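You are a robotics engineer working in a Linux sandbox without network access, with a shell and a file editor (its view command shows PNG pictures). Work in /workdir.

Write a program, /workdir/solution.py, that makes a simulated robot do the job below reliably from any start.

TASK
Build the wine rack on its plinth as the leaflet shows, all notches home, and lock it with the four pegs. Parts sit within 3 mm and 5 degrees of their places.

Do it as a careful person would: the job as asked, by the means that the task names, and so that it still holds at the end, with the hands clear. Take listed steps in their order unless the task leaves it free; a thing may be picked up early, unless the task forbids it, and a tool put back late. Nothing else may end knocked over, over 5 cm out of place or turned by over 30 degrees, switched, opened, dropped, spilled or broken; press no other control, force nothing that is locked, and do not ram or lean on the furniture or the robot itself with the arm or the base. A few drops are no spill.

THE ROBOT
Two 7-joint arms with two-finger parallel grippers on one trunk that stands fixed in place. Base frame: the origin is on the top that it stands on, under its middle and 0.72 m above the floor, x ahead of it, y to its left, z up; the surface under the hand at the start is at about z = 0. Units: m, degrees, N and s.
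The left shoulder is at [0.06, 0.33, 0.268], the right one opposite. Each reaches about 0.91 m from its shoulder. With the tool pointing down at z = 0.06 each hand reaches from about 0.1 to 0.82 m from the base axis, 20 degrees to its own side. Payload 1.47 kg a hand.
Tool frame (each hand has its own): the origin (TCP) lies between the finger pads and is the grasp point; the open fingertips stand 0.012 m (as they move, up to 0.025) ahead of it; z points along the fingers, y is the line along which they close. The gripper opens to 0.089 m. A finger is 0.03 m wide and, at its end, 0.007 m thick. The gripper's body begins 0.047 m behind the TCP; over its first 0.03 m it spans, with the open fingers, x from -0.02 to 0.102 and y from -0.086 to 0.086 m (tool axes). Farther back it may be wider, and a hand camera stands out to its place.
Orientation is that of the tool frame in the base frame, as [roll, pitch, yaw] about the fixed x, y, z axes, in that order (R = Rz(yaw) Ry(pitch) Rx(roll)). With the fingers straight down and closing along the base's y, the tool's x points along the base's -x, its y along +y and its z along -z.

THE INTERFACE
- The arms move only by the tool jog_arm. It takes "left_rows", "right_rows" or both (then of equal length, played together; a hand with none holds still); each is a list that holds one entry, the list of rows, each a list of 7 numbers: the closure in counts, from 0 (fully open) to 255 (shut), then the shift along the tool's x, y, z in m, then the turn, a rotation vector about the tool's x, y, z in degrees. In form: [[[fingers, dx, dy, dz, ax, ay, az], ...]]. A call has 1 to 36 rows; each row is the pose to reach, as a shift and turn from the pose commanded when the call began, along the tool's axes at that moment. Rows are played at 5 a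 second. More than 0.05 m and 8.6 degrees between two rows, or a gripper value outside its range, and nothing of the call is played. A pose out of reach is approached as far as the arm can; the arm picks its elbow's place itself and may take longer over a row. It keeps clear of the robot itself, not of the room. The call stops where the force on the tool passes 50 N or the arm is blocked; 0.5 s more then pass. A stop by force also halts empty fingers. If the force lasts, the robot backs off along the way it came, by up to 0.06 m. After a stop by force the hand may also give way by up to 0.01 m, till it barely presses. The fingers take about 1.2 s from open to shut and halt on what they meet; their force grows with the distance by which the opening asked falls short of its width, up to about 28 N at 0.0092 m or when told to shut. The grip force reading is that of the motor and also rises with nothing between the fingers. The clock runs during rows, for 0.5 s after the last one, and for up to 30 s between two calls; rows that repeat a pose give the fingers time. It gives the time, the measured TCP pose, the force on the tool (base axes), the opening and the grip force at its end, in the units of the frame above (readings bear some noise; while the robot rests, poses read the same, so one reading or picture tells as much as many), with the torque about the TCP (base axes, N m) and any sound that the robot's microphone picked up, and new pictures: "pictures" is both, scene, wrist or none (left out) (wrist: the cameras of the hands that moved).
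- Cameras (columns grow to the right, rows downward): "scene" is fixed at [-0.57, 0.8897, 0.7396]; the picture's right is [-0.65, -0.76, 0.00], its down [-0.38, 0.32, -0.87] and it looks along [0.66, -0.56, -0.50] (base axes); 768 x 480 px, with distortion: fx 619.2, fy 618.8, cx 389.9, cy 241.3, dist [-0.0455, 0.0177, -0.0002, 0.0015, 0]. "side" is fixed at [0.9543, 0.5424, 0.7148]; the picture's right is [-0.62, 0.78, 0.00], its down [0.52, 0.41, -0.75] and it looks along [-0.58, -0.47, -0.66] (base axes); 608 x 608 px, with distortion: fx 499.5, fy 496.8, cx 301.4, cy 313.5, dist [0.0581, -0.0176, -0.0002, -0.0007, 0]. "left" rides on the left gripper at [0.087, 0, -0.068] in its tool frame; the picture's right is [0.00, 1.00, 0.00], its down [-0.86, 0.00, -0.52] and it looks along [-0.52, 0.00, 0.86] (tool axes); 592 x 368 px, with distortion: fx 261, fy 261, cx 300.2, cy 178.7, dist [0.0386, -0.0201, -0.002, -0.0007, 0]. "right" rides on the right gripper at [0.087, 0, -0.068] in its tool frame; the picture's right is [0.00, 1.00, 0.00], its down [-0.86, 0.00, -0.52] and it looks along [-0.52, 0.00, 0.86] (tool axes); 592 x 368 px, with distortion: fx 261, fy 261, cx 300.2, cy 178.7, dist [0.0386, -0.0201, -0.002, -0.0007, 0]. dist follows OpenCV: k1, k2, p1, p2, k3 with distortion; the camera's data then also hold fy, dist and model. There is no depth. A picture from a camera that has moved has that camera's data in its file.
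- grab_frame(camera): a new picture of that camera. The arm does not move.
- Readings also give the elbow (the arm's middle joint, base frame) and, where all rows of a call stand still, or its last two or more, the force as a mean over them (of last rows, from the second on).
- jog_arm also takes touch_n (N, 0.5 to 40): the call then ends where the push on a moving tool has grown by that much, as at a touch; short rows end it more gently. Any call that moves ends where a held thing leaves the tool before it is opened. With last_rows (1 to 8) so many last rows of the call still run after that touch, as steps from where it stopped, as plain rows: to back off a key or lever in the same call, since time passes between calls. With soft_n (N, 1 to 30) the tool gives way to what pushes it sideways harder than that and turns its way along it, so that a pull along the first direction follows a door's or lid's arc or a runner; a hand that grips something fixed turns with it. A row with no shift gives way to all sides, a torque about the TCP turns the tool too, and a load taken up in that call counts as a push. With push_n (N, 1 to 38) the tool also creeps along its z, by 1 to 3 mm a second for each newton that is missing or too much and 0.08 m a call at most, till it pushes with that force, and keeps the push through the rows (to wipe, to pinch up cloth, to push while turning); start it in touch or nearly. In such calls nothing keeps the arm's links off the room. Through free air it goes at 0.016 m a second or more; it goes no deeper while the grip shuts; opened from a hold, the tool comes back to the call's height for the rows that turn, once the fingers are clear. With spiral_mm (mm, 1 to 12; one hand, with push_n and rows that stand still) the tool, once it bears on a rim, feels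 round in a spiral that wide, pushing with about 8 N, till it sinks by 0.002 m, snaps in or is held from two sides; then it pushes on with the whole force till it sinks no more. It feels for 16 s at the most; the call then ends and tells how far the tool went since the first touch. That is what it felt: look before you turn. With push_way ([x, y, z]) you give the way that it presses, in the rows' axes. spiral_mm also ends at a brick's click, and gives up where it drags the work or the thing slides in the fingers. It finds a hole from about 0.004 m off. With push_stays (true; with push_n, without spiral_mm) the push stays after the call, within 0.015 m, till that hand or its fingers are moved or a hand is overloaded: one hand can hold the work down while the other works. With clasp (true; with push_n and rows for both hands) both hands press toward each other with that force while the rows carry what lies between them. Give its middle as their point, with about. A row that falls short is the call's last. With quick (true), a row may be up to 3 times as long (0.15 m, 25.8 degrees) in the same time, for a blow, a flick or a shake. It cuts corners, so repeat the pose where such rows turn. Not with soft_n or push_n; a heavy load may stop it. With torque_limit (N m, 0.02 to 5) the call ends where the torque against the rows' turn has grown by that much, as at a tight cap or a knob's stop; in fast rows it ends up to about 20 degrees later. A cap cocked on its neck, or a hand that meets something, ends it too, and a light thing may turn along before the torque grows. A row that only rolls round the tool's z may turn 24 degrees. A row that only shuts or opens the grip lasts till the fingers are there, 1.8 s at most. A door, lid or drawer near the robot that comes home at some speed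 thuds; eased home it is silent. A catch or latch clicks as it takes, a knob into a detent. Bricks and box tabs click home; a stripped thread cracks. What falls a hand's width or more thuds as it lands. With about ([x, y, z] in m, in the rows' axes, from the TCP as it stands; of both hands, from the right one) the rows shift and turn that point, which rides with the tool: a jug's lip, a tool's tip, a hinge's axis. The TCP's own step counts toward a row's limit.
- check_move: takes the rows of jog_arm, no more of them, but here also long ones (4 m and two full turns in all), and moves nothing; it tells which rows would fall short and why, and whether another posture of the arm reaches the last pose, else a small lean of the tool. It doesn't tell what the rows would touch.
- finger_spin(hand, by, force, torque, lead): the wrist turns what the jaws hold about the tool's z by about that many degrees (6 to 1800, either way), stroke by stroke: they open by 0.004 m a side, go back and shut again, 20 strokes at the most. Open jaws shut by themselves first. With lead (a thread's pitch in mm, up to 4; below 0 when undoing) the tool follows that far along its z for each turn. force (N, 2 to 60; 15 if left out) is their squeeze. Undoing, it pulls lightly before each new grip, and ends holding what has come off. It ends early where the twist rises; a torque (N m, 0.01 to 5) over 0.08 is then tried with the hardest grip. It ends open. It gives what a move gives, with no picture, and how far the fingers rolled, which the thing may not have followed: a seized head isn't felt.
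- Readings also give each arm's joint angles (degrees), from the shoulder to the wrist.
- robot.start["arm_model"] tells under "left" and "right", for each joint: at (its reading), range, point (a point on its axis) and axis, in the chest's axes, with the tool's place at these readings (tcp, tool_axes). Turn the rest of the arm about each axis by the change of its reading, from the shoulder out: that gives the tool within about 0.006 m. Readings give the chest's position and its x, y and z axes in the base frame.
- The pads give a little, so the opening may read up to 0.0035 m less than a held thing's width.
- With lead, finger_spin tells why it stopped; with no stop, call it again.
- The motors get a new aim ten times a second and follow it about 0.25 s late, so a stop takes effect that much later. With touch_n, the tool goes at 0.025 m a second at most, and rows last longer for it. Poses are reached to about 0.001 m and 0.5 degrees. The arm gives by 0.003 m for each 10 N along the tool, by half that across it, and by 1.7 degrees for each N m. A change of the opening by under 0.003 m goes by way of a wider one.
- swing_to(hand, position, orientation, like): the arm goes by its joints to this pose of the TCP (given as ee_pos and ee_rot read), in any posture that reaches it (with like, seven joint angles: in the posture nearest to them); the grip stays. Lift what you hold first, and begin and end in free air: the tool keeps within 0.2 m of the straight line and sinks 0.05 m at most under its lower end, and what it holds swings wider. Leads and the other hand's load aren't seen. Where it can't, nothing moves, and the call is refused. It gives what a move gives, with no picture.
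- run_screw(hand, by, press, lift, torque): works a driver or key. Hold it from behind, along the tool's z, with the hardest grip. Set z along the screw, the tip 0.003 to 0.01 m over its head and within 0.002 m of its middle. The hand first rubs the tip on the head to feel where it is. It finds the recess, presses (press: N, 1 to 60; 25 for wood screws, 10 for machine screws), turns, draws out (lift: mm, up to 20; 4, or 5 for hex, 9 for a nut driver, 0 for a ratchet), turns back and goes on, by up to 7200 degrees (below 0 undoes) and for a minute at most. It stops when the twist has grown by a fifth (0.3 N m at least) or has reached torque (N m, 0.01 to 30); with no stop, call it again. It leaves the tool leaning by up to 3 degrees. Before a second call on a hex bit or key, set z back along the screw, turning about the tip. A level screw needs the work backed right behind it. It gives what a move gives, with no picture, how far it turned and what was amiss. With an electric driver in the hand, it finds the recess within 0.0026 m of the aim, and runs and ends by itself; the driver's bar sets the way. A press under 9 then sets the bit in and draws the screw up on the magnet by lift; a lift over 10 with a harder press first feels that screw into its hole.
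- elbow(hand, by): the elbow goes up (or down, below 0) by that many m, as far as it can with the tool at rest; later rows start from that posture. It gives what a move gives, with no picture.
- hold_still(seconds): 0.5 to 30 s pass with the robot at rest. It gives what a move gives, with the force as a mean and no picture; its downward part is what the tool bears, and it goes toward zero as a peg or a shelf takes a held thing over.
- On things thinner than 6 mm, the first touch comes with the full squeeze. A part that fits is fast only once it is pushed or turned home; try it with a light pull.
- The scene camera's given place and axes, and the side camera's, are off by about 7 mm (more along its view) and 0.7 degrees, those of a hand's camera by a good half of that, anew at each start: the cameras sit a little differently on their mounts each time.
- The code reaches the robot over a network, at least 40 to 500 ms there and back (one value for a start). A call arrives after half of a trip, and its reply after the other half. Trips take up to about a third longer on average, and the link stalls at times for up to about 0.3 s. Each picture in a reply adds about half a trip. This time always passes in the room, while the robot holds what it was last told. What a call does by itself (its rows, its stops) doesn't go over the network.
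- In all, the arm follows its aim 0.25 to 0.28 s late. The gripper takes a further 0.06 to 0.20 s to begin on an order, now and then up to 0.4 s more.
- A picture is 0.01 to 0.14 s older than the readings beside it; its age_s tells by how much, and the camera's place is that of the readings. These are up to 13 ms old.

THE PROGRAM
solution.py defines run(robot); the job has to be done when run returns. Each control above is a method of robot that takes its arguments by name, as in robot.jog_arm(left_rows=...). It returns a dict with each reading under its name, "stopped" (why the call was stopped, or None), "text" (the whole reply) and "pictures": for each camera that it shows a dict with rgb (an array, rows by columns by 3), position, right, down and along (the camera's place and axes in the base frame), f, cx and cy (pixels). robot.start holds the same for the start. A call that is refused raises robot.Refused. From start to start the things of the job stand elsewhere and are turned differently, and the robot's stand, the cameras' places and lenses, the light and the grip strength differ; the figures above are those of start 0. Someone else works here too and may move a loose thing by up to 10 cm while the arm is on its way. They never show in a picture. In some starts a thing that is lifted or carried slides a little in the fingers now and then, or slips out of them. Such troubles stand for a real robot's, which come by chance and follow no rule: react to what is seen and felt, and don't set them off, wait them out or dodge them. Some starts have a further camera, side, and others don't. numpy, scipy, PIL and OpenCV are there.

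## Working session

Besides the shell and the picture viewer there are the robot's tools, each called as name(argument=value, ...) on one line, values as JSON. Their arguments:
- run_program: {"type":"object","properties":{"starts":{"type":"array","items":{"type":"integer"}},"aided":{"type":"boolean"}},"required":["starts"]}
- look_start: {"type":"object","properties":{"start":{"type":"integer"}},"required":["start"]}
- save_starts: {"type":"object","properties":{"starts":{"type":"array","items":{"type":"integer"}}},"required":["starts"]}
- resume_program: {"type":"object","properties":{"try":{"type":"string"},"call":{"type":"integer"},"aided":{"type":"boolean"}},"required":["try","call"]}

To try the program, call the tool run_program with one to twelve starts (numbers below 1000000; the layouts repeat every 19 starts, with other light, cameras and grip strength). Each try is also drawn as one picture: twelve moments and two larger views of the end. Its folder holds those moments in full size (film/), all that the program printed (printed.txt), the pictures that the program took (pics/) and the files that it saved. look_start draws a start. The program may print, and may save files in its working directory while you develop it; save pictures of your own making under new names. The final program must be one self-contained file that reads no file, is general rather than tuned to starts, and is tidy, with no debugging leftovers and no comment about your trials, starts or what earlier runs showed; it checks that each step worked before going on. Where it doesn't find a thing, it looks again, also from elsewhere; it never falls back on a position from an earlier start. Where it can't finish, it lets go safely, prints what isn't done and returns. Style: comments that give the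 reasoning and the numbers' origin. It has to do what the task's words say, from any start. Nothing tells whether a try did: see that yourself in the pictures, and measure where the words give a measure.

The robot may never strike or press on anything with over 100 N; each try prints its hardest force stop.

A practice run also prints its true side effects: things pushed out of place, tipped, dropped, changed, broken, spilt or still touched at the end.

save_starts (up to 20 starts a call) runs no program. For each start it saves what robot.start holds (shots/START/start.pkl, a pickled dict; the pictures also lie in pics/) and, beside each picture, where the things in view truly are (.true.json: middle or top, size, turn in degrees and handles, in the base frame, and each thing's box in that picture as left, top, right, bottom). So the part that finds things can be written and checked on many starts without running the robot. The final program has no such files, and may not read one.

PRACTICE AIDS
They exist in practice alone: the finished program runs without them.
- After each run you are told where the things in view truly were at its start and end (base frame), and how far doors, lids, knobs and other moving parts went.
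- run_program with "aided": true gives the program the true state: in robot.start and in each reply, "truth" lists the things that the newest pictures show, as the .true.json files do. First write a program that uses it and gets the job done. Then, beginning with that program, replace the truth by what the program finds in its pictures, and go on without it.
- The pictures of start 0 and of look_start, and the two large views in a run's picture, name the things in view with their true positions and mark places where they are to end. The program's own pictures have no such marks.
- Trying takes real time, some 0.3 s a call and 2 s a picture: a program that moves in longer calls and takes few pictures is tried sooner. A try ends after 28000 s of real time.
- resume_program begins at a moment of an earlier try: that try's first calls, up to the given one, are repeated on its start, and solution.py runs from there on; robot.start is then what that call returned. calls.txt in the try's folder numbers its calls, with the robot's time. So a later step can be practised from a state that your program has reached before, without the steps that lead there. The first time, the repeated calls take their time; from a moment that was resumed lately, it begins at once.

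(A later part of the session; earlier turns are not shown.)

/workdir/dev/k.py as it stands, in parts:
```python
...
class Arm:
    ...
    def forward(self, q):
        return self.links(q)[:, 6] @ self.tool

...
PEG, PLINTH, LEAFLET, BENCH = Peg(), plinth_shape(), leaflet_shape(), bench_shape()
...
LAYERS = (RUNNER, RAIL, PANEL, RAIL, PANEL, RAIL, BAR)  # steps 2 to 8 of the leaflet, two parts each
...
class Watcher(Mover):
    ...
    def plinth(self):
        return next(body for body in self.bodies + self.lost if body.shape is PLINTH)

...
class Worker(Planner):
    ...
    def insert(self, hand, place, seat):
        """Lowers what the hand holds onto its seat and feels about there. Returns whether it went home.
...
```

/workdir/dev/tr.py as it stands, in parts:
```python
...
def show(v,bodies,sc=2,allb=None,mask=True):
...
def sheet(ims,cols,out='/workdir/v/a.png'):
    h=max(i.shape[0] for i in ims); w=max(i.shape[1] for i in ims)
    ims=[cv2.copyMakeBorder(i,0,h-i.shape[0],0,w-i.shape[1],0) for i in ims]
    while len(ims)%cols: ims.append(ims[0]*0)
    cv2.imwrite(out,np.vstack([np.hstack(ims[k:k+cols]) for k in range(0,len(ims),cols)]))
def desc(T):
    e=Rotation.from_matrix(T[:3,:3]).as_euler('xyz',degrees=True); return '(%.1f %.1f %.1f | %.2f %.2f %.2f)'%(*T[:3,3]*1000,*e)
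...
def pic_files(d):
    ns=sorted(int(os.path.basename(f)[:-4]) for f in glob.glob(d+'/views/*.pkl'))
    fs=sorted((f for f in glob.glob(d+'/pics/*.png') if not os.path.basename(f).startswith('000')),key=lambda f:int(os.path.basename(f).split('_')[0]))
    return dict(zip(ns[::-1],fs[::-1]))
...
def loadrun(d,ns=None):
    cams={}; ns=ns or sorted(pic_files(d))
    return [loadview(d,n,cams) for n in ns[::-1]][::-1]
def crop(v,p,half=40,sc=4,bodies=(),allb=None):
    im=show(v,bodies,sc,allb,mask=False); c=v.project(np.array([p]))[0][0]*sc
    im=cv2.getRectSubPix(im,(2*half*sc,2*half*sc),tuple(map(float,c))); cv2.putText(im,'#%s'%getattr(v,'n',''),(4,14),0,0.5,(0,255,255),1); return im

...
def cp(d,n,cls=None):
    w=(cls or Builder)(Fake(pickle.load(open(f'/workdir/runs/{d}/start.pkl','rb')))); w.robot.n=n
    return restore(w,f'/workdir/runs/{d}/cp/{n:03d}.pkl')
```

```bash
cd /workdir && for s in 85 77; do echo == $s; n=$(grep -n "## DROP" runs/028_start$s/log.txt | tail -1 | cut -d: -f1); tail -n +$n runs/028_start$s/log.txt | grep -v "hop\|review" | cut -c1-160 | head -40; done
```

```text
== 85
1564.8 #921 ## DROP left top bar (306.8 14.4 358.8 | 0.10 -0.13 -5.00)
       TROUBLE the top bar at (0.308, 0.014, 0.376) slipped out of the left hand
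1567.5 #923 == checkpoint 13 cpu 272
1590.1 #938 tumbled top bar 40 0.723 0.392 81 0.381 (869.8 76.1 256.3 | -104.28 3.35 0.57)
1590.1 #938 tumbled top bar 40 0.723 0.409 48 0.247 (212.7 314.2 279.9 | 31.56 -0.03 -96.52)
1647.0 #965 tumbled top bar 40 0.723 0.398 49 0.226 (174.3 379.6 289.3 | -59.55 -0.09 -95.29)
1647.0 #965 tumbled top bar 40 0.723 0.393 76 0.181 (186.0 525.3 312.6 | 176.56 -0.04 -90.69)
1701.3 #988 tumbled top bar 40 0.723 0.397 49 0.187 (207.5 374.0 306.2 | 114.68 -0.12 -93.72)
1701.3 #988 tumbled top bar 40 0.723 0.377 84 0.159 (171.3 425.5 305.3 | -89.79 -0.05 -92.21)
1764.0 #1014 tumbled top bar 40 0.723 0.349 49 0.231 (209.4 365.1 306.5 | 121.17 0.14 -91.69)
1764.0 #1014 tumbled top bar 40 0.723 0.409 48 0.238 (196.5 381.5 280.3 | -33.88 -0.04 85.57)
       TROUBLE not found again: top bar
1764.0 #1014 == checkpoint 13 cpu 364
1813.4 #1030 tumbled top bar 40 0.723 0.484 114 0.206 (806.4 98.5 276.2 | -162.59 -1.02 169.67)
1813.4 #1030 tumbled top bar 40 0.723 0.503 47 0.266 (804.2 115.9 243.6 | -76.17 -8.81 -160.43)
1865.2 #1055 tumbled top bar 40 0.723 0.287 75 0.134 (209.4 362.0 281.1 | -37.89 -0.12 81.66)
1865.2 #1055 tumbled top bar 40 0.723 0.310 66 0.086 (210.4 281.5 279.2 | -29.53 0.10 86.53)
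1916.2 #1078 tumbled top bar 40 0.723 0.365 49 0.267 (197.8 507.9 307.1 | 135.93 -0.05 -93.94)
1916.2 #1078 tumbled top bar 40 0.723 0.294 80 0.223 (180.3 406.8 288.4 | -58.41 -0.13 -96.12)
1976.6 #1104 tumbled top bar 40 0.723 0.340 82 0.108 (183.1 372.0 278.0 | -2.62 0.18 86.35)
1976.6 #1104 tumbled top bar 40 0.723 0.421 48 0.165 (217.3 328.2 305.7 | -106.35 0.17 86.33)
       TROUBLE not found again: top bar
1976.6 #1104 == checkpoint 13 cpu 449
2025.5 #1120 tumbled top bar 40 0.723 0.602 48 0.531 (834.8 -240.3 114.3 | -81.59 22.82 -23.58)
2025.5 #1120 tumbled top bar 40 0.723 0.616 33 0.528 (811.7 -234.5 110.8 | -63.90 6.80 -11.40)
2078.5 #1145 tumbled top bar 40 0.723 0.370 75 0.150 (195.8 343.0 312.0 | 179.12 0.08 87.88)
2078.5 #1145 tumbled top bar 40 0.723 0.202 94 0.110 (203.8 272.0 306.4 | -125.20 0.03 -92.24)
2134.9 #1168 tumbled top bar 40 0.723 0.409 38 0.159 (180.7 353.4 304.7 | 89.02 0.03 92.24)
2134.9 #1168 tumbled top bar 40 0.723 0.367 56 0.311 (194.4 498.4 283.5 | 46.95 0.02 -92.05)
2203.8 #1194 tumbled top bar 40 0.723 0.474 40 0.237 (202.8 500.4 304.7 | -91.65 0.38 88.90)
2203.8 #1194 tumbled top bar 40 0.801 0.386 238 0.167 (303.0 24.3 310.6 | 164.35 -1.03 -4.77)
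       TROUBLE not found again: top bar
2203.8 #1194 == checkpoint 13 cpu 557
== 77
 380.2 #195 ## DROP left rail (398.0 128.9 117.4 | -0.00 0.10 -14.30)
       TROUBLE the rail at (0.398, 0.129, 0.140) slipped out of the left hand
 383.8 #197 == checkpoint 3 cpu 43
 408.4 #212 tumbled rail 40 0.186 0.724 906 0.688 (399.1 134.3 32.1 | -7.29 0.16 -17.49)
 408.4 #212   way up [0.727 0.242]
 408.4 #212 found rail at (0.400, 0.137, 0.054) 0.724 0.725 898
 408.4 #212 == checkpoint 3 cpu 49
 408.4 #212 take left rail at (0.400, 0.137, 0.054) 1.579 (0.0 0.0 30.1 | 180.00 0.00 0.00) 0.030 (399.2 134.4 32.1 | -7.25 0.16 -17.49)
 420.8 #216   measure rail 0.746 100 0.651 (-0.4 -0.1 0.0 | -0.01 0.12 -0.08)
 422.7 #218   measure rail 0.731 186 0.610 (0.0 -0.0 -0.1 | -0.11 0.06 0.03)
 427.3 #220   down None (-0.4 0.4 0.1 | -0.03 0.25 -0.03) [ 0.1  0.3 -0.3]
 429.0 #221   shut 0.014 28.000 (-0.4 0.3 -0.0 | 0.17 -0.15 -0.08) [-0.3  0.1  0.5]
 430.5 #222   lift None 0.014 [-1.   0.8 -2.5] -0.023
 434.5 #223   lift None 0.014 [-0.1  0.5 -0.5] 0.024
 434.5 #223 == checkpoint 3 cpu 50
 434.5 #223 fit left rail (0.0 65.0 22.0 | 0.00 0.00 180.00) [ 30.7113  -2.4854   0.     143.1761   0.0067  39.4411  16.349 ]
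 438.9 #225   watched True [ 14.9   9.1   0.8 137.2  79.6  65.1 138.4]
 438.9 #227   measure plinth 0.421 314 0.403 (0.2 -0.1 0.6 | 0.02 0.04 -0.00)
 438.9 #227   measure rail 0.721 140 0.712 (0.7 0.2 0.7 | 0.21 -0.09 0.08)
 438.9 #227   measure rail 0.700 162 0.621 (0.1 0.0 -0.0 | 0.22 -0.03 -0.08)
 438.9 #227   in hand (0.5 0.0 30.1 | 180.00 0.15 0.00) (1.3 -0.3 29.5 | -179.57 0.27 0.00)
 438.9 #227   measure runner 0.238 39 0.149 (-0.1 -0.2 0.0 | 0.07 -0.00 0.08)
 438.9 #227   measure runner 0.000 0 0.500 (0.0 -0.0 -0.0 | 0.00 0.00 0.00)
 444.5 #230   creep (0.5 0.0 23.6 | 0.02 -0.11 0.16) [ 0.3  0.  -0.1] [ 0.    0.01 -0.01]
 447.7 #231   sink (0.6 0.2 8.5 | 0.02 0.19 0.26) [ 1.3 -1.6  0.7] [ 0.03  0.11 -0.03] True
 451.0 #232   wiggle (0.7 0.3 8.4 | 0.12 -0.41 -0.04) [ 2.7 -1.6  3.8] [0.03 0.16 0.08] None
 452.5 #233   sink (0.6 0.3 8.5 | 0.12 -0.41 -0.04) [ 2.2 -0.7 -0.3] [ 0.01 -0.01  0.01] True
 455.9 #234   wiggle (0.8 -0.5 8.3 | -0.08 -0.41 0.06) [ 1.7 -0.1  3.1] [ 0.01 -0.12  0.06] None
 457.5 #235   sink (0.8 -0.5 8.4 | 0.02 -0.41 0.16) [3.5 0.2 1.3] [ 0.06  0.01 -0.01] True
 459.5 #238   measure plinth 0.471 309 0.435 (0.8 0.1 0.0 | 0.01 -0.02 -0.17)
 459.5 #238   measure rail 0.715 140 0.705 (-0.2 0.2 0.2 | 0.15 3.92 -0.06)
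 459.5 #238   measure rail 0.705 162 0.648 (-0.1 0.0 0.0 | 0.15 -0.01 -0.05)
 459.5 #238   in hand (1.3 -0.3 29.5 | -179.57 0.27 0.00) (1.0 -0.5 29.2 | -179.27 -3.65 0.08)
 459.5 #238   measure runner 0.619 39 0.586 (0.0 -0.0 0.0 | 0.03 0.01 -0.00)
 459.5 #238   measure runner 0.000 0 0.500 (0.0 0.0 -0.0 | -0.00 0.00 0.00)
 465.1 #241   creep (0.2 0.2 23.1 | -0.17 -0.11 -0.31) [ 0.5  0.3 -0.6] [-0.02 -0.02  0.  ]
 467.6 #242   sink (0.2 -0.6 13.6 | -0.17 0.29 -0.31) [-0.3 -0.1  0.4] [-0.01 -0.01 -0.02] True
 470.9 #243   wiggle (0.4 0.3 10.1 | -0.07 -0.11 0.09) [ 2.5 -0.7  1.6] [ 0.05  0.22 -0.03] None
 472.5 #244   sink (0.5 0.6 8.7 | -0.07 -0.21 0.09) [ 1.1 -0.4  0.5] [ 0.03  0.09 -0.04] True
 475.9 #245   wiggle (0.4 -0.2 8.5 | 0.03 -0.41 0.30) [2.5 0.3 1.6] [0.08 0.02 0.02] None
```

```bash
cd /workdir && s=77; n=$(grep -n "## DROP" runs/028_start$s/log.txt | tail -1 | cut -d: -f1); tail -n +$((n+40)) runs/028_start$s/log.txt | grep -v "hop\|review\|wiggle\|sink\|measure rail\|in hand\|creep" | cut -c1-160 | head -60; python3 - <<'E'
import sys; sys.path.insert(0,'dev')
from tr import *
d='runs/028_start77'; P=pic_files(d); ns=[n for n in sorted(P) if 197<n<240]; print(ns)
V=loadrun(d,ns); pl=[b for b in V[0].B if b.shape is PLINTH][0]
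sheet([crop(v,pl.middle+0.02*Z,105,2) for v in V][:12],4)
E
```

```text
 434.5 #223 == checkpoint 3 cpu 50
 434.5 #223 fit left rail (0.0 65.0 22.0 | 0.00 0.00 180.00) [ 30.7113  -2.4854   0.     143.1761   0.0067  39.4411  16.349 ]
 438.9 #225   watched True [ 14.9   9.1   0.8 137.2  79.6  65.1 138.4]
 438.9 #227   measure plinth 0.421 314 0.403 (0.2 -0.1 0.6 | 0.02 0.04 -0.00)
 438.9 #227   measure runner 0.238 39 0.149 (-0.1 -0.2 0.0 | 0.07 -0.00 0.08)
 438.9 #227   measure runner 0.000 0 0.500 (0.0 -0.0 -0.0 | 0.00 0.00 0.00)
 459.5 #238   measure plinth 0.471 309 0.435 (0.8 0.1 0.0 | 0.01 -0.02 -0.17)
 459.5 #238   measure runner 0.619 39 0.586 (0.0 -0.0 0.0 | 0.03 0.01 -0.00)
 459.5 #238   measure runner 0.000 0 0.500 (0.0 0.0 -0.0 | -0.00 0.00 0.00)
 479.4 #249   measure plinth 0.398 320 0.377 (0.2 0.1 0.0 | 0.03 0.01 -0.13)
       TROUBLE the rack is not where it was
 479.4 #249 == checkpoint 3 cpu 51
 515.0 #269 found plinth at (0.460, 0.180, 0.011) 0.406 0.573 414
 515.0 #269 found plinth at (0.460, 0.180, 0.011) 0.406 0.573 414
 515.0 #269 found plinth at (0.460, 0.180, 0.011) 0.406 0.573 414
 515.0 #269 found plinth at (0.460, 0.180, 0.011) 0.406 0.573 414
 515.0 #269 found plinth at (0.460, 0.180, 0.011) 0.406 0.573 414
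 515.0 #269 found plinth at (0.460, 0.180, 0.011) 0.406 0.573 414
 570.9 #293 found plinth at (0.413, 0.192, 0.010) 0.491 0.639 817
 570.9 #293 == checkpoint 3 cpu 68
 570.9 #293 fit left rail (0.0 65.0 22.0 | 0.00 0.00 0.00) [  30.8334    0.1433    0.      139.3876   -0.1253   44.2927 -163.8624]
 589.0 #300   watched True [ 18.1   8.5  -2.5 138.2  80.7  65.5 137.8]
 589.0 #302   measure plinth 0.382 310 0.361 (-0.7 -0.8 0.2 | 0.18 0.03 0.17)
       TROUBLE the rack is not where it was
 589.0 #302 == checkpoint 3 cpu 69
 629.3 #323 found plinth at (0.375, 0.202, 0.011) 0.402 0.540 456
 629.3 #323 found plinth at (0.375, 0.202, 0.011) 0.402 0.540 456
 629.3 #323 found plinth at (0.375, 0.202, 0.011) 0.402 0.540 456
 629.3 #323 found plinth at (0.375, 0.202, 0.011) 0.402 0.540 456
 629.3 #323 found plinth at (0.375, 0.202, 0.011) 0.402 0.540 456
 629.3 #323 found plinth at (0.375, 0.202, 0.011) 0.402 0.540 456
 684.0 #347 found plinth at (0.413, 0.193, 0.010) 0.496 0.635 820
 684.0 #347 == checkpoint 3 cpu 85
 684.0 #347 set down left rail (363.7 630.0 2.0 | 0.00 0.00 30.00)
 699.0 #351   down (0.9 -0.0 -0.8 | 0.14 -0.55 0.08) [ 0.2 -0.5  1. ] [ 0.17 -0.2  -0.03] None
 702.5 #354 == checkpoint 3 cpu 87
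 702.5 #354 take right rail at (0.549, -0.240, 0.028) 2.409 (44.5 0.0 36.1 | 180.00 0.00 0.00) 0.030 (549.3 -239.9 5.5 | -0.38 0.00 89.92)
 718.5 #362   down None (0.5 0.9 -0.7 | 0.03 -0.17 -0.07) [ 0.1  0.2 -0.7]
 720.5 #363   shut 0.014 28.500 (0.4 0.8 -0.9 | 0.03 -0.17 0.43) [0.3 0.  0.4]
 721.9 #364   lift None 0.014 [ 0.1  0.  -1.2] -0.040
 725.4 #365   lift None 0.014 [-0.1  1.  -0.6] -0.030
 725.4 #365 == checkpoint 3 cpu 90
 725.4 #365 fit right rail (0.0 65.0 22.0 | 0.00 0.00 0.00) [  58.1872   23.4268    0.      106.9637   -0.1205   49.1258 -106.8467]
 738.9 #371   watched True [-11.2  36.9  -1.   92.8  36.7 104.9 131. ]
 738.9 #373   measure plinth 0.307 285 0.261 (-0.4 0.3 0.2 | -0.09 0.02 -0.14)
       TROUBLE the rack is not where it was
 738.9 #373 == checkpoint 3 cpu 92
 774.0 #392 found plinth at (0.451, 0.183, 0.011) 0.447 0.625 467
 774.0 #392 found plinth at (0.451, 0.183, 0.011) 0.447 0.625 467
 774.0 #392 found plinth at (0.451, 0.183, 0.011) 0.447 0.625 467
 774.0 #392 found plinth at (0.451, 0.183, 0.011) 0.447 0.625 467
 774.0 #392 found plinth at (0.451, 0.183, 0.011) 0.447 0.625 467
 774.0 #392 found plinth at (0.451, 0.183, 0.011) 0.447 0.625 467
 829.7 #416 found plinth at (0.413, 0.193, 0.010) 0.519 0.638 1049
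 829.7 #416 == checkpoint 3 cpu 107
 829.7 #416 fit right rail (-0.0 65.0 22.0 | 0.00 0.00 180.00) [49.6238 29.3002  0.     97.6631  0.3969 52.8064 64.2428]
 844.3 #421   watched True [-10.1  36.9  -2.4  92.7  37.2 105.3 130.8]
 844.3 #423   measure plinth 0.296 325 0.278 (-0.5 0.4 -0.5 | 0.02 -0.09 0.09)
       TROUBLE the rack is not where it was
 844.3 #423 == checkpoint 3 cpu 107
[201, 204, 208, 210, 212, 216, 218, 226, 227, 237, 238]
```

View /workdir/v/a.png

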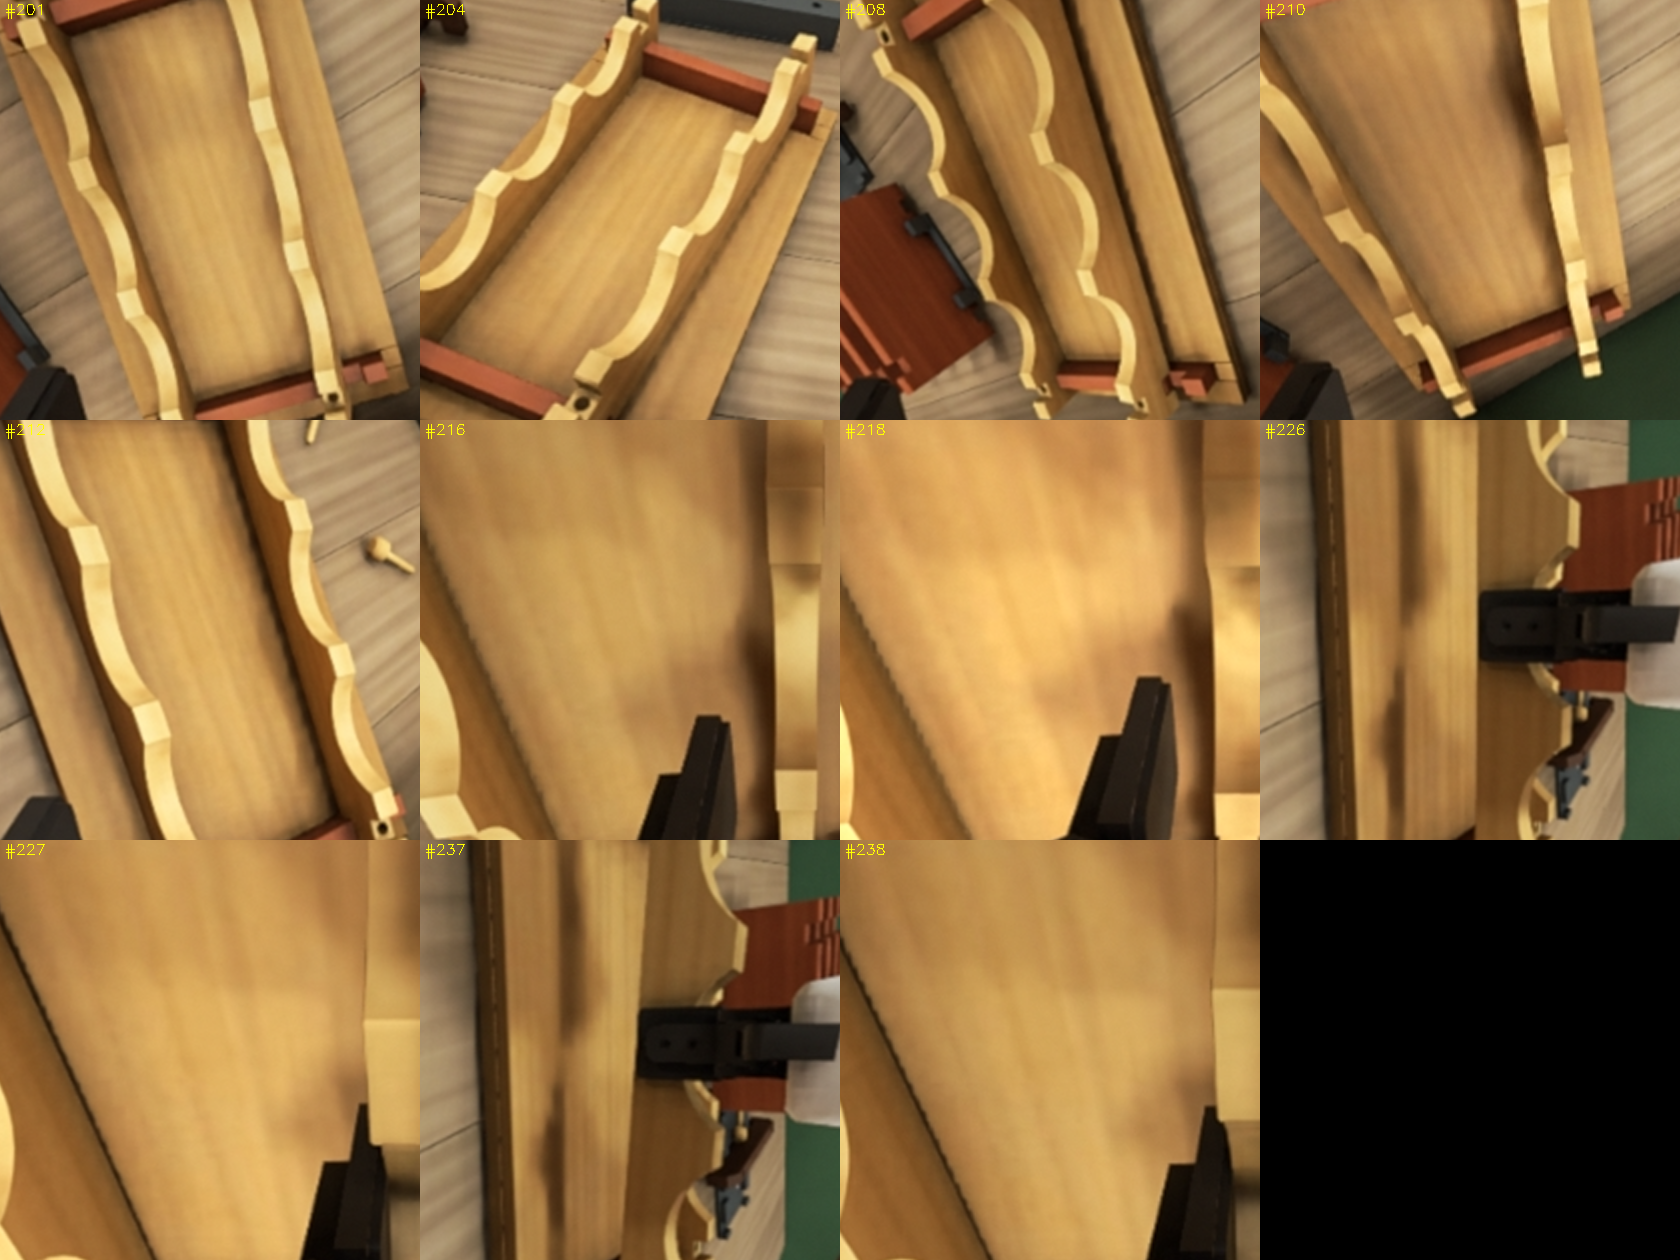

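```bash
cd /workdir && for s in 83; do echo == $s; n=$(grep -n "## DROP" runs/028_start$s/log.txt | tail -1 | cut -d: -f1); tail -n +$n runs/028_start$s/log.txt | grep -v "review" | cut -c1-170 | grep -v "hop.*\[ *-\?[0-3]\. " | head -50; grep -n -i "force\|stopped" runs/028_start$s/calls.txt | tail -5 | cut -c1-250;  done; grep -i "stop" runs/028_start85/calls.txt | cut -c1-250| tail -4; tail -3 runs/028_start85/calls.txt | cut -c1-200
```

```text
== 83
 997.4 #543 ## DROP left side panel (515.9 -7.0 201.3 | 0.30 0.20 2.30)
       TROUBLE the side panel at (0.516, -0.007, 0.254) slipped out of the left hand
1000.4 #545 == checkpoint 9 cpu 165
1008.6 #549    hop right [ -10.   12.   -0.  110.    0.   58. -100.] [ 13.   0.  -0. 116.  -0.  53. -50.] [-8.  0.  8. -0. -0.  0.  0.]
1025.4 #562    hop right [  9.  35.   1.  67.  30.  90. -23.] [ 59.  41.   0.  57. -28.  95.  19.] [-18.  -5.   0.   5.  18.  -3. -14.]
       TROUBLE the right arm did not get to its posture: stopped (right hand): the force on the tool passed its limit at 56 N (the readings are from after the stop); the 
1026.9 #563    hop right [ 41.  35.   0.  62. -10.  92.   5.] [ 51.  48.   0.  39. -15. 103. -28.] [-7. -7.  3. 12.  1. -6. 18.]
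       TROUBLE the right arm did not get to its posture: stopped (right hand): the force on the tool passed its limit at 50 N (the readings are from after the stop); the 
1028.9 #565 tumbled side panel 40 0.723 0.618 48 0.493 (840.9 11.9 84.8 | 0.33 -12.81 -0.53)
1028.9 #565 tumbled side panel 40 0.723 0.388 92 0.363 (859.2 11.8 190.4 | -175.73 -1.50 1.80)
1056.5 #575    hop right [ 28. -16.  -0. 117.  21.  75. -82.] [ 30.   3.  -0.  97.   6.  69. -27.] [-5. -0.  5.  0. -0. -0.  0.]
1081.9 #590    hop left [-20. -24.   0. 124. -21.  77.  84.] [-27.   6.   0.  89.  -1.  81.   6.] [ 4. -0. -4. -0.  0.  0. -0.]
1084.4 #592 tumbled side panel 40 0.544 0.341 131 0.313 (474.2 353.5 260.3 | -172.45 25.27 178.04)
1084.4 #592 tumbled side panel 40 0.526 0.324 148 0.252 (525.0 333.0 162.1 | 10.76 30.46 -179.08)
1107.8 #594    hop left [-34.  35.   1.  53.  19.  86. -72.] [ -6.   5.   0.  93.  10.  68. -36.] [-5.  0.  5. -0. -1.  0.  0.]
1115.5 #599    hop left [ 54.  16.   0.  96. -33.  82.  34.] [ 34.  -1.   0. 112. -14.  69.  53.] [ 8. -0. -8.  0. -0. -0.  0.]
1116.9 #601 tumbled side panel 40 0.432 0.305 260 0.248 (504.8 336.0 153.7 | 9.83 0.43 174.62)
1116.9 #601 tumbled side panel 40 0.466 0.306 201 0.213 (506.2 337.8 153.8 | -5.94 -9.63 -3.82)
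1145.9 #606    hop right [ 14.  14.  -0.  80.  -6.  93. -43.] [  11.    8.   -0.   87.    1.   98. -100.] [-4. -0.  5.  0. -1. -0.  1.]
1148.0 #607    hop right [  11.    8.   -0.   87.    1.   98. -100.] [   8.    1.    0.   95.    8.  104. -158.] [-5. -0.  5.  0. -0. -0.  0.]
1173.2 #623 tumbled side panel 40 0.625 0.503 409 0.361 (476.3 343.8 153.1 | -2.43 -1.58 0.44)
1173.2 #623 tumbled side panel 40 0.634 0.559 459 0.472 (474.3 344.2 151.4 | -2.02 -0.54 0.43)
1173.2 #623 found side panel at (0.473, 0.347, 0.205) 0.559 0.531 560
1252.4 #651    hop left [14. 30. -1. 64. -9. 67. 26.] [  6.   5.  -0.  92.   6.  71. -28.] [-5.  0.  6.  0. -0. -0.  0.]
1259.2 #655    hop left [ -5. -12.  -1. 111.  14.  83. -23.] [ -9.  -4.  -1. 101.   6.  91.  37.] [-5. -0.  4.  0.  1. -0. -0.]
1263.4 #657    hop left [-14.   4.  -0.  92.  -1.  98.  97.] [-19.  11.  -0.  82.  -8. 106. 157.] [ 4.  0. -5.  0.  1. -0. -1.]
       TROUBLE not found again: plinth
1268.3 #661 == checkpoint 9 cpu 264
1286.3 #670    hop left [ 54.  16.   0.  96. -33.  82.  34.] [ 34.  -1.   0. 112. -14.  69.  53.] [ 8.  0. -8. -0. -0.  0.  0.]
1306.3 #682    hop right [ 28. -16.  -0. 117.  21.  75. -82.] [ 30.   2.  -0.  97.   6.  69. -28.] [-5.  0.  5. -0. -0.  0.  0.]
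1342.1 #701    hop right [ 14.  14.  -1.  80.  -6.  93. -42.] [  11.    8.   -0.   87.    1.   98. -100.] [-6.  0.  6.  0. -1. -0.  1.]
1344.1 #702    hop right [  11.    8.   -0.   87.    1.   98. -100.] [   8.    1.    0.   94.    8.  104. -158.] [-6. -0.  6.  0. -0. -0. -0.]
1347.9 #704    hop left [-34.  35.   0.  53.  20.  85. -72.] [16.  3.  0. 91. -1. 82.  7.] [-8. -0.  8.  0. -0. -0. -0.]
1350.4 #705    hop left [16.  3.  0. 91. -1. 82.  7.] [ 65. -29.   0. 128. -21.  79.  85.] [-4. -0.  2.  0.  1. -1. -1.]
       TROUBLE not found again: plinth
1420.4 #745 == checkpoint 9 cpu 279
1438.0 #754    hop left [ 55.  16.  -0.  96. -33.  82.  34.] [ 34.  -1.  -0. 112. -14.  69.  53.] [ 8.  0. -8. -0. -0.  0.  0.]
1457.8 #766    hop right [ 29. -16.  -1. 117.  21.  75. -82.] [ 30.   2.  -0.  97.   6.  69. -27.] [-5.  0.  5. -0. -0.  0.  0.]
1492.4 #785    hop right [ 14.  15.  -0.  79.  -6.  93. -43.] [  11.    8.   -0.   87.    1.   98. -101.] [-6. -0.  7.  0. -1. -0.  0.]
1494.4 #786    hop right [  11.    8.   -0.   87.    1.   98. -101.] [   8.    1.    0.   94.    8.  104. -158.] [-7.  0.  7. -0. -0.  0. -0.]
1498.2 #788    hop left [-34.  34.   0.  54.  20.  85. -72.] [16.  3.  0. 91. -1. 82.  7.] [-8.  0.  8. -0. -1.  0.  0.]
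1500.7 #789    hop left [16.  3.  0. 91. -1. 82.  7.] [ 65. -29.   0. 128. -21.  79.  85.] [-4. -0.  3.  0.  1. -1. -1.]
       TROUBLE not found again: plinth
1571.2 #829 == checkpoint 9 cpu 295
1194 2203.9 s grab_frame
1195 2236.0 s swing_to
1196 2237.6 s swing_to
```

```bash
cd /workdir && python3 - <<'E'
import sys; sys.path.insert(0,'dev')
from tr import *
d='runs/028_start83'; P=pic_files(d); ns=[n for n in sorted(P) if 543<n<580]; print(ns)
V=loadrun(d,ns)
ims=[]
for v in V[:9]:
    im=show(v,[b for b in v.B if b.shape in LAYERS+(PLINTH,)],1,v.B,False); cv2.putText(im,'#%d'%v.n,(4,14),0,0.5,(0,255,255),1); ims.append(im)
sheet(ims,3)
w=cp('028_start83',545); print(desc(w.plinth.pose))
for q in ([9,35,1,67,30,90,-23],[41,36,0,62,-10,92,5],[59,41,0,57,-28,95,19]): print(desc(w.arms['right'].forward(np.array(q,float))[0]))
E
grep -n "TROUBLE" runs/028_start85/log.txt | cut -c1-200
```

```text
[551, 555, 559, 561, 565, 568, 571, 574, 577, 579]
(509.7 140.8 -0.4 | 0.12 -0.12 92.20)
(622.3 -107.3 258.9 | -147.36 -0.18 29.60)
(539.0 29.1 250.7 | 169.12 9.06 35.66)
(472.8 127.1 255.4 | 149.32 2.97 39.94)
89:       TROUBLE the runner at (0.563, 0.185, 0.080) slipped out of the right hand
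232:       TROUBLE the rail at (0.442, -0.145, 0.239) slipped out of the left hand
435:       TROUBLE the side panel at (0.335, 0.310, 0.147) slipped out of the left hand
538:       TROUBLE the rail at (0.385, 0.157, 0.260) slipped out of the right hand
673:       TROUBLE the side panel at (0.426, 0.380, 0.208) slipped out of the left hand
718:       TROUBLE the side panel at (0.427, 0.416, 0.117) slipped out of the left hand
774:       TROUBLE the side panel at (0.431, 0.442, 0.059) is not where it was
877:       TROUBLE the rail at (0.640, 0.077, 0.226) slipped out of the right hand
996:       TROUBLE the peg at (0.602, 0.078, 0.087) slipped out of the left hand
1024:       TROUBLE the fingers did not shut on the peg at (0.657, 0.140, 0.007)
1104:       TROUBLE the top bar at (0.308, 0.014, 0.376) slipped out of the left hand
1195:       TROUBLE not found again: top bar
1285:       TROUBLE not found again: top bar
1375:       TROUBLE not found again: top bar
```

View /workdir/v/a.png

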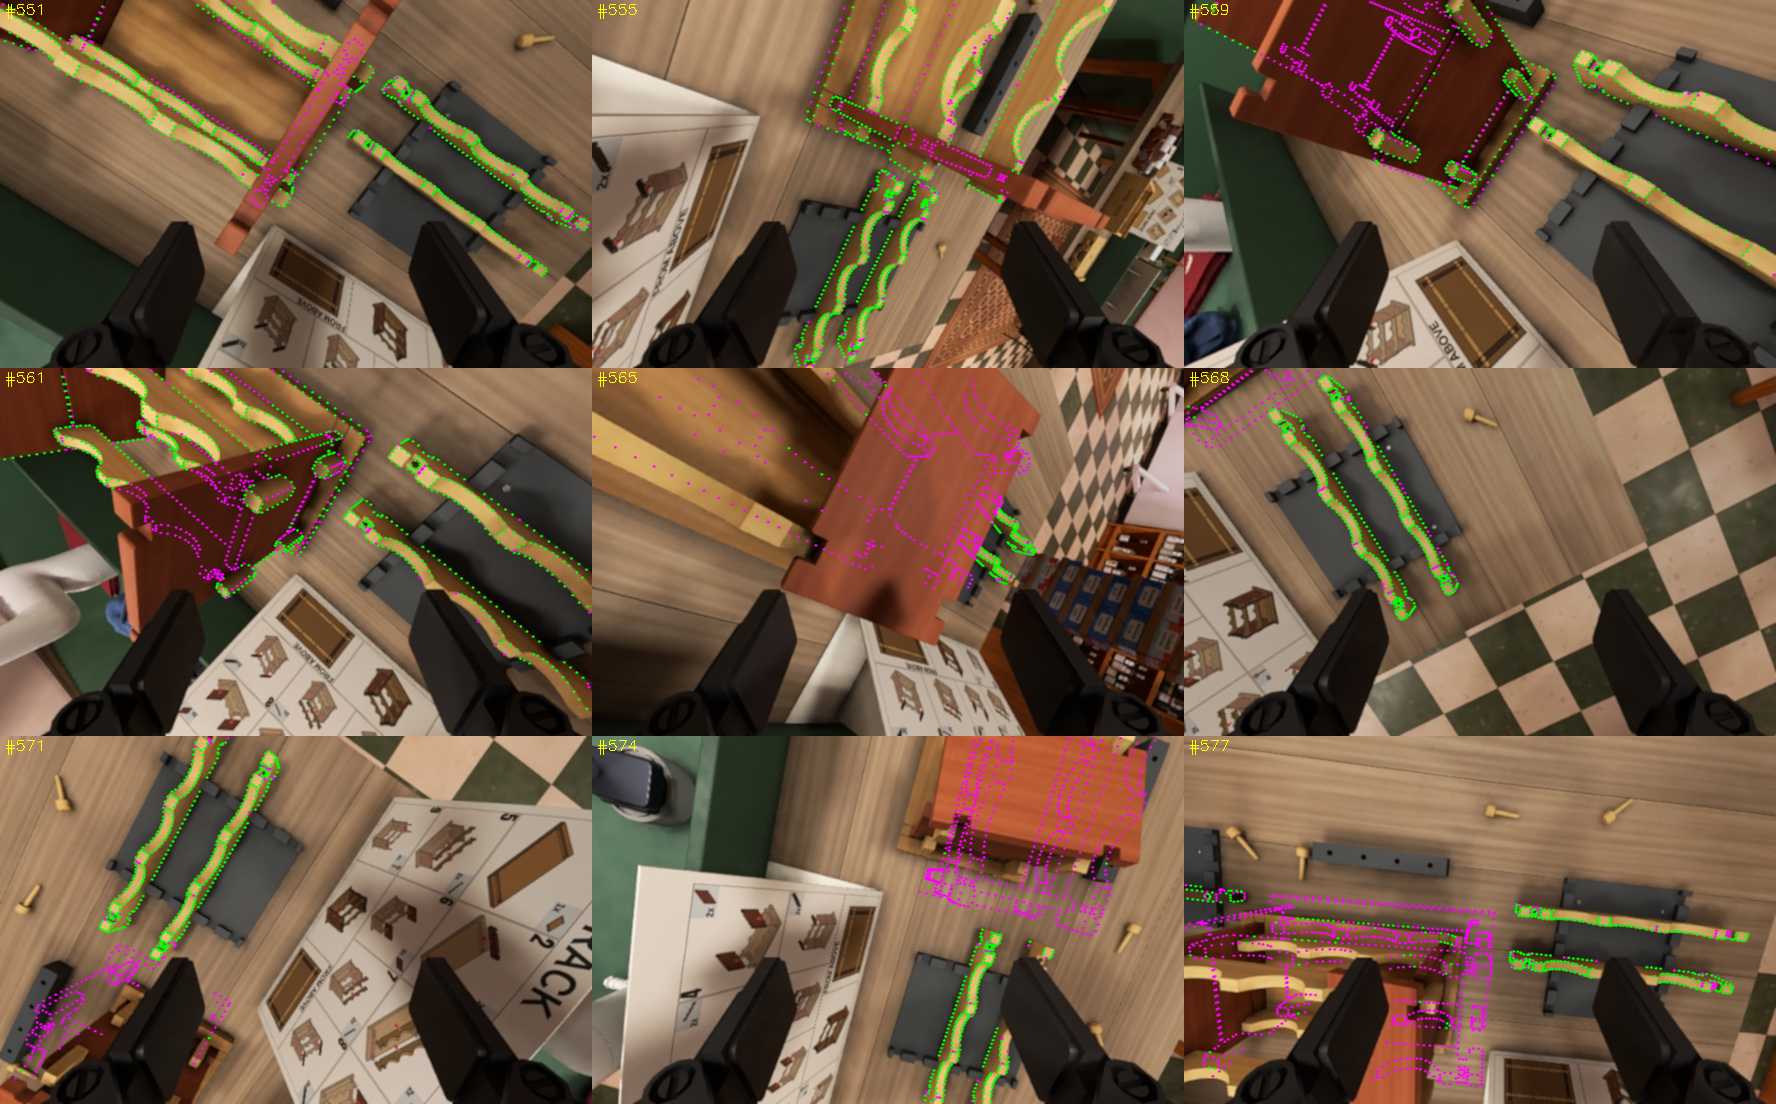

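```bash
cd /workdir; ls; wc -l src/*.py; ls runs | tail -5
```

```text
dev
dumptruth.py
pics
runs
shots
solution.py
src
src_018
src_022
src_027
src_028
start0
v
    94 src/10_math.py
    92 src/20_kin.py
   217 src/30_shapes.py
   424 src/40_motion.py
   337 src/50_sight.py
   205 src/55_find.py
   329 src/60_watch.py
   387 src/70_plan.py
   276 src/80_work.py
   174 src/85_build.py
    11 src/90_run.py
  2546 total
028_start90
028_start91
028_start92
029_start93
029_start94
```

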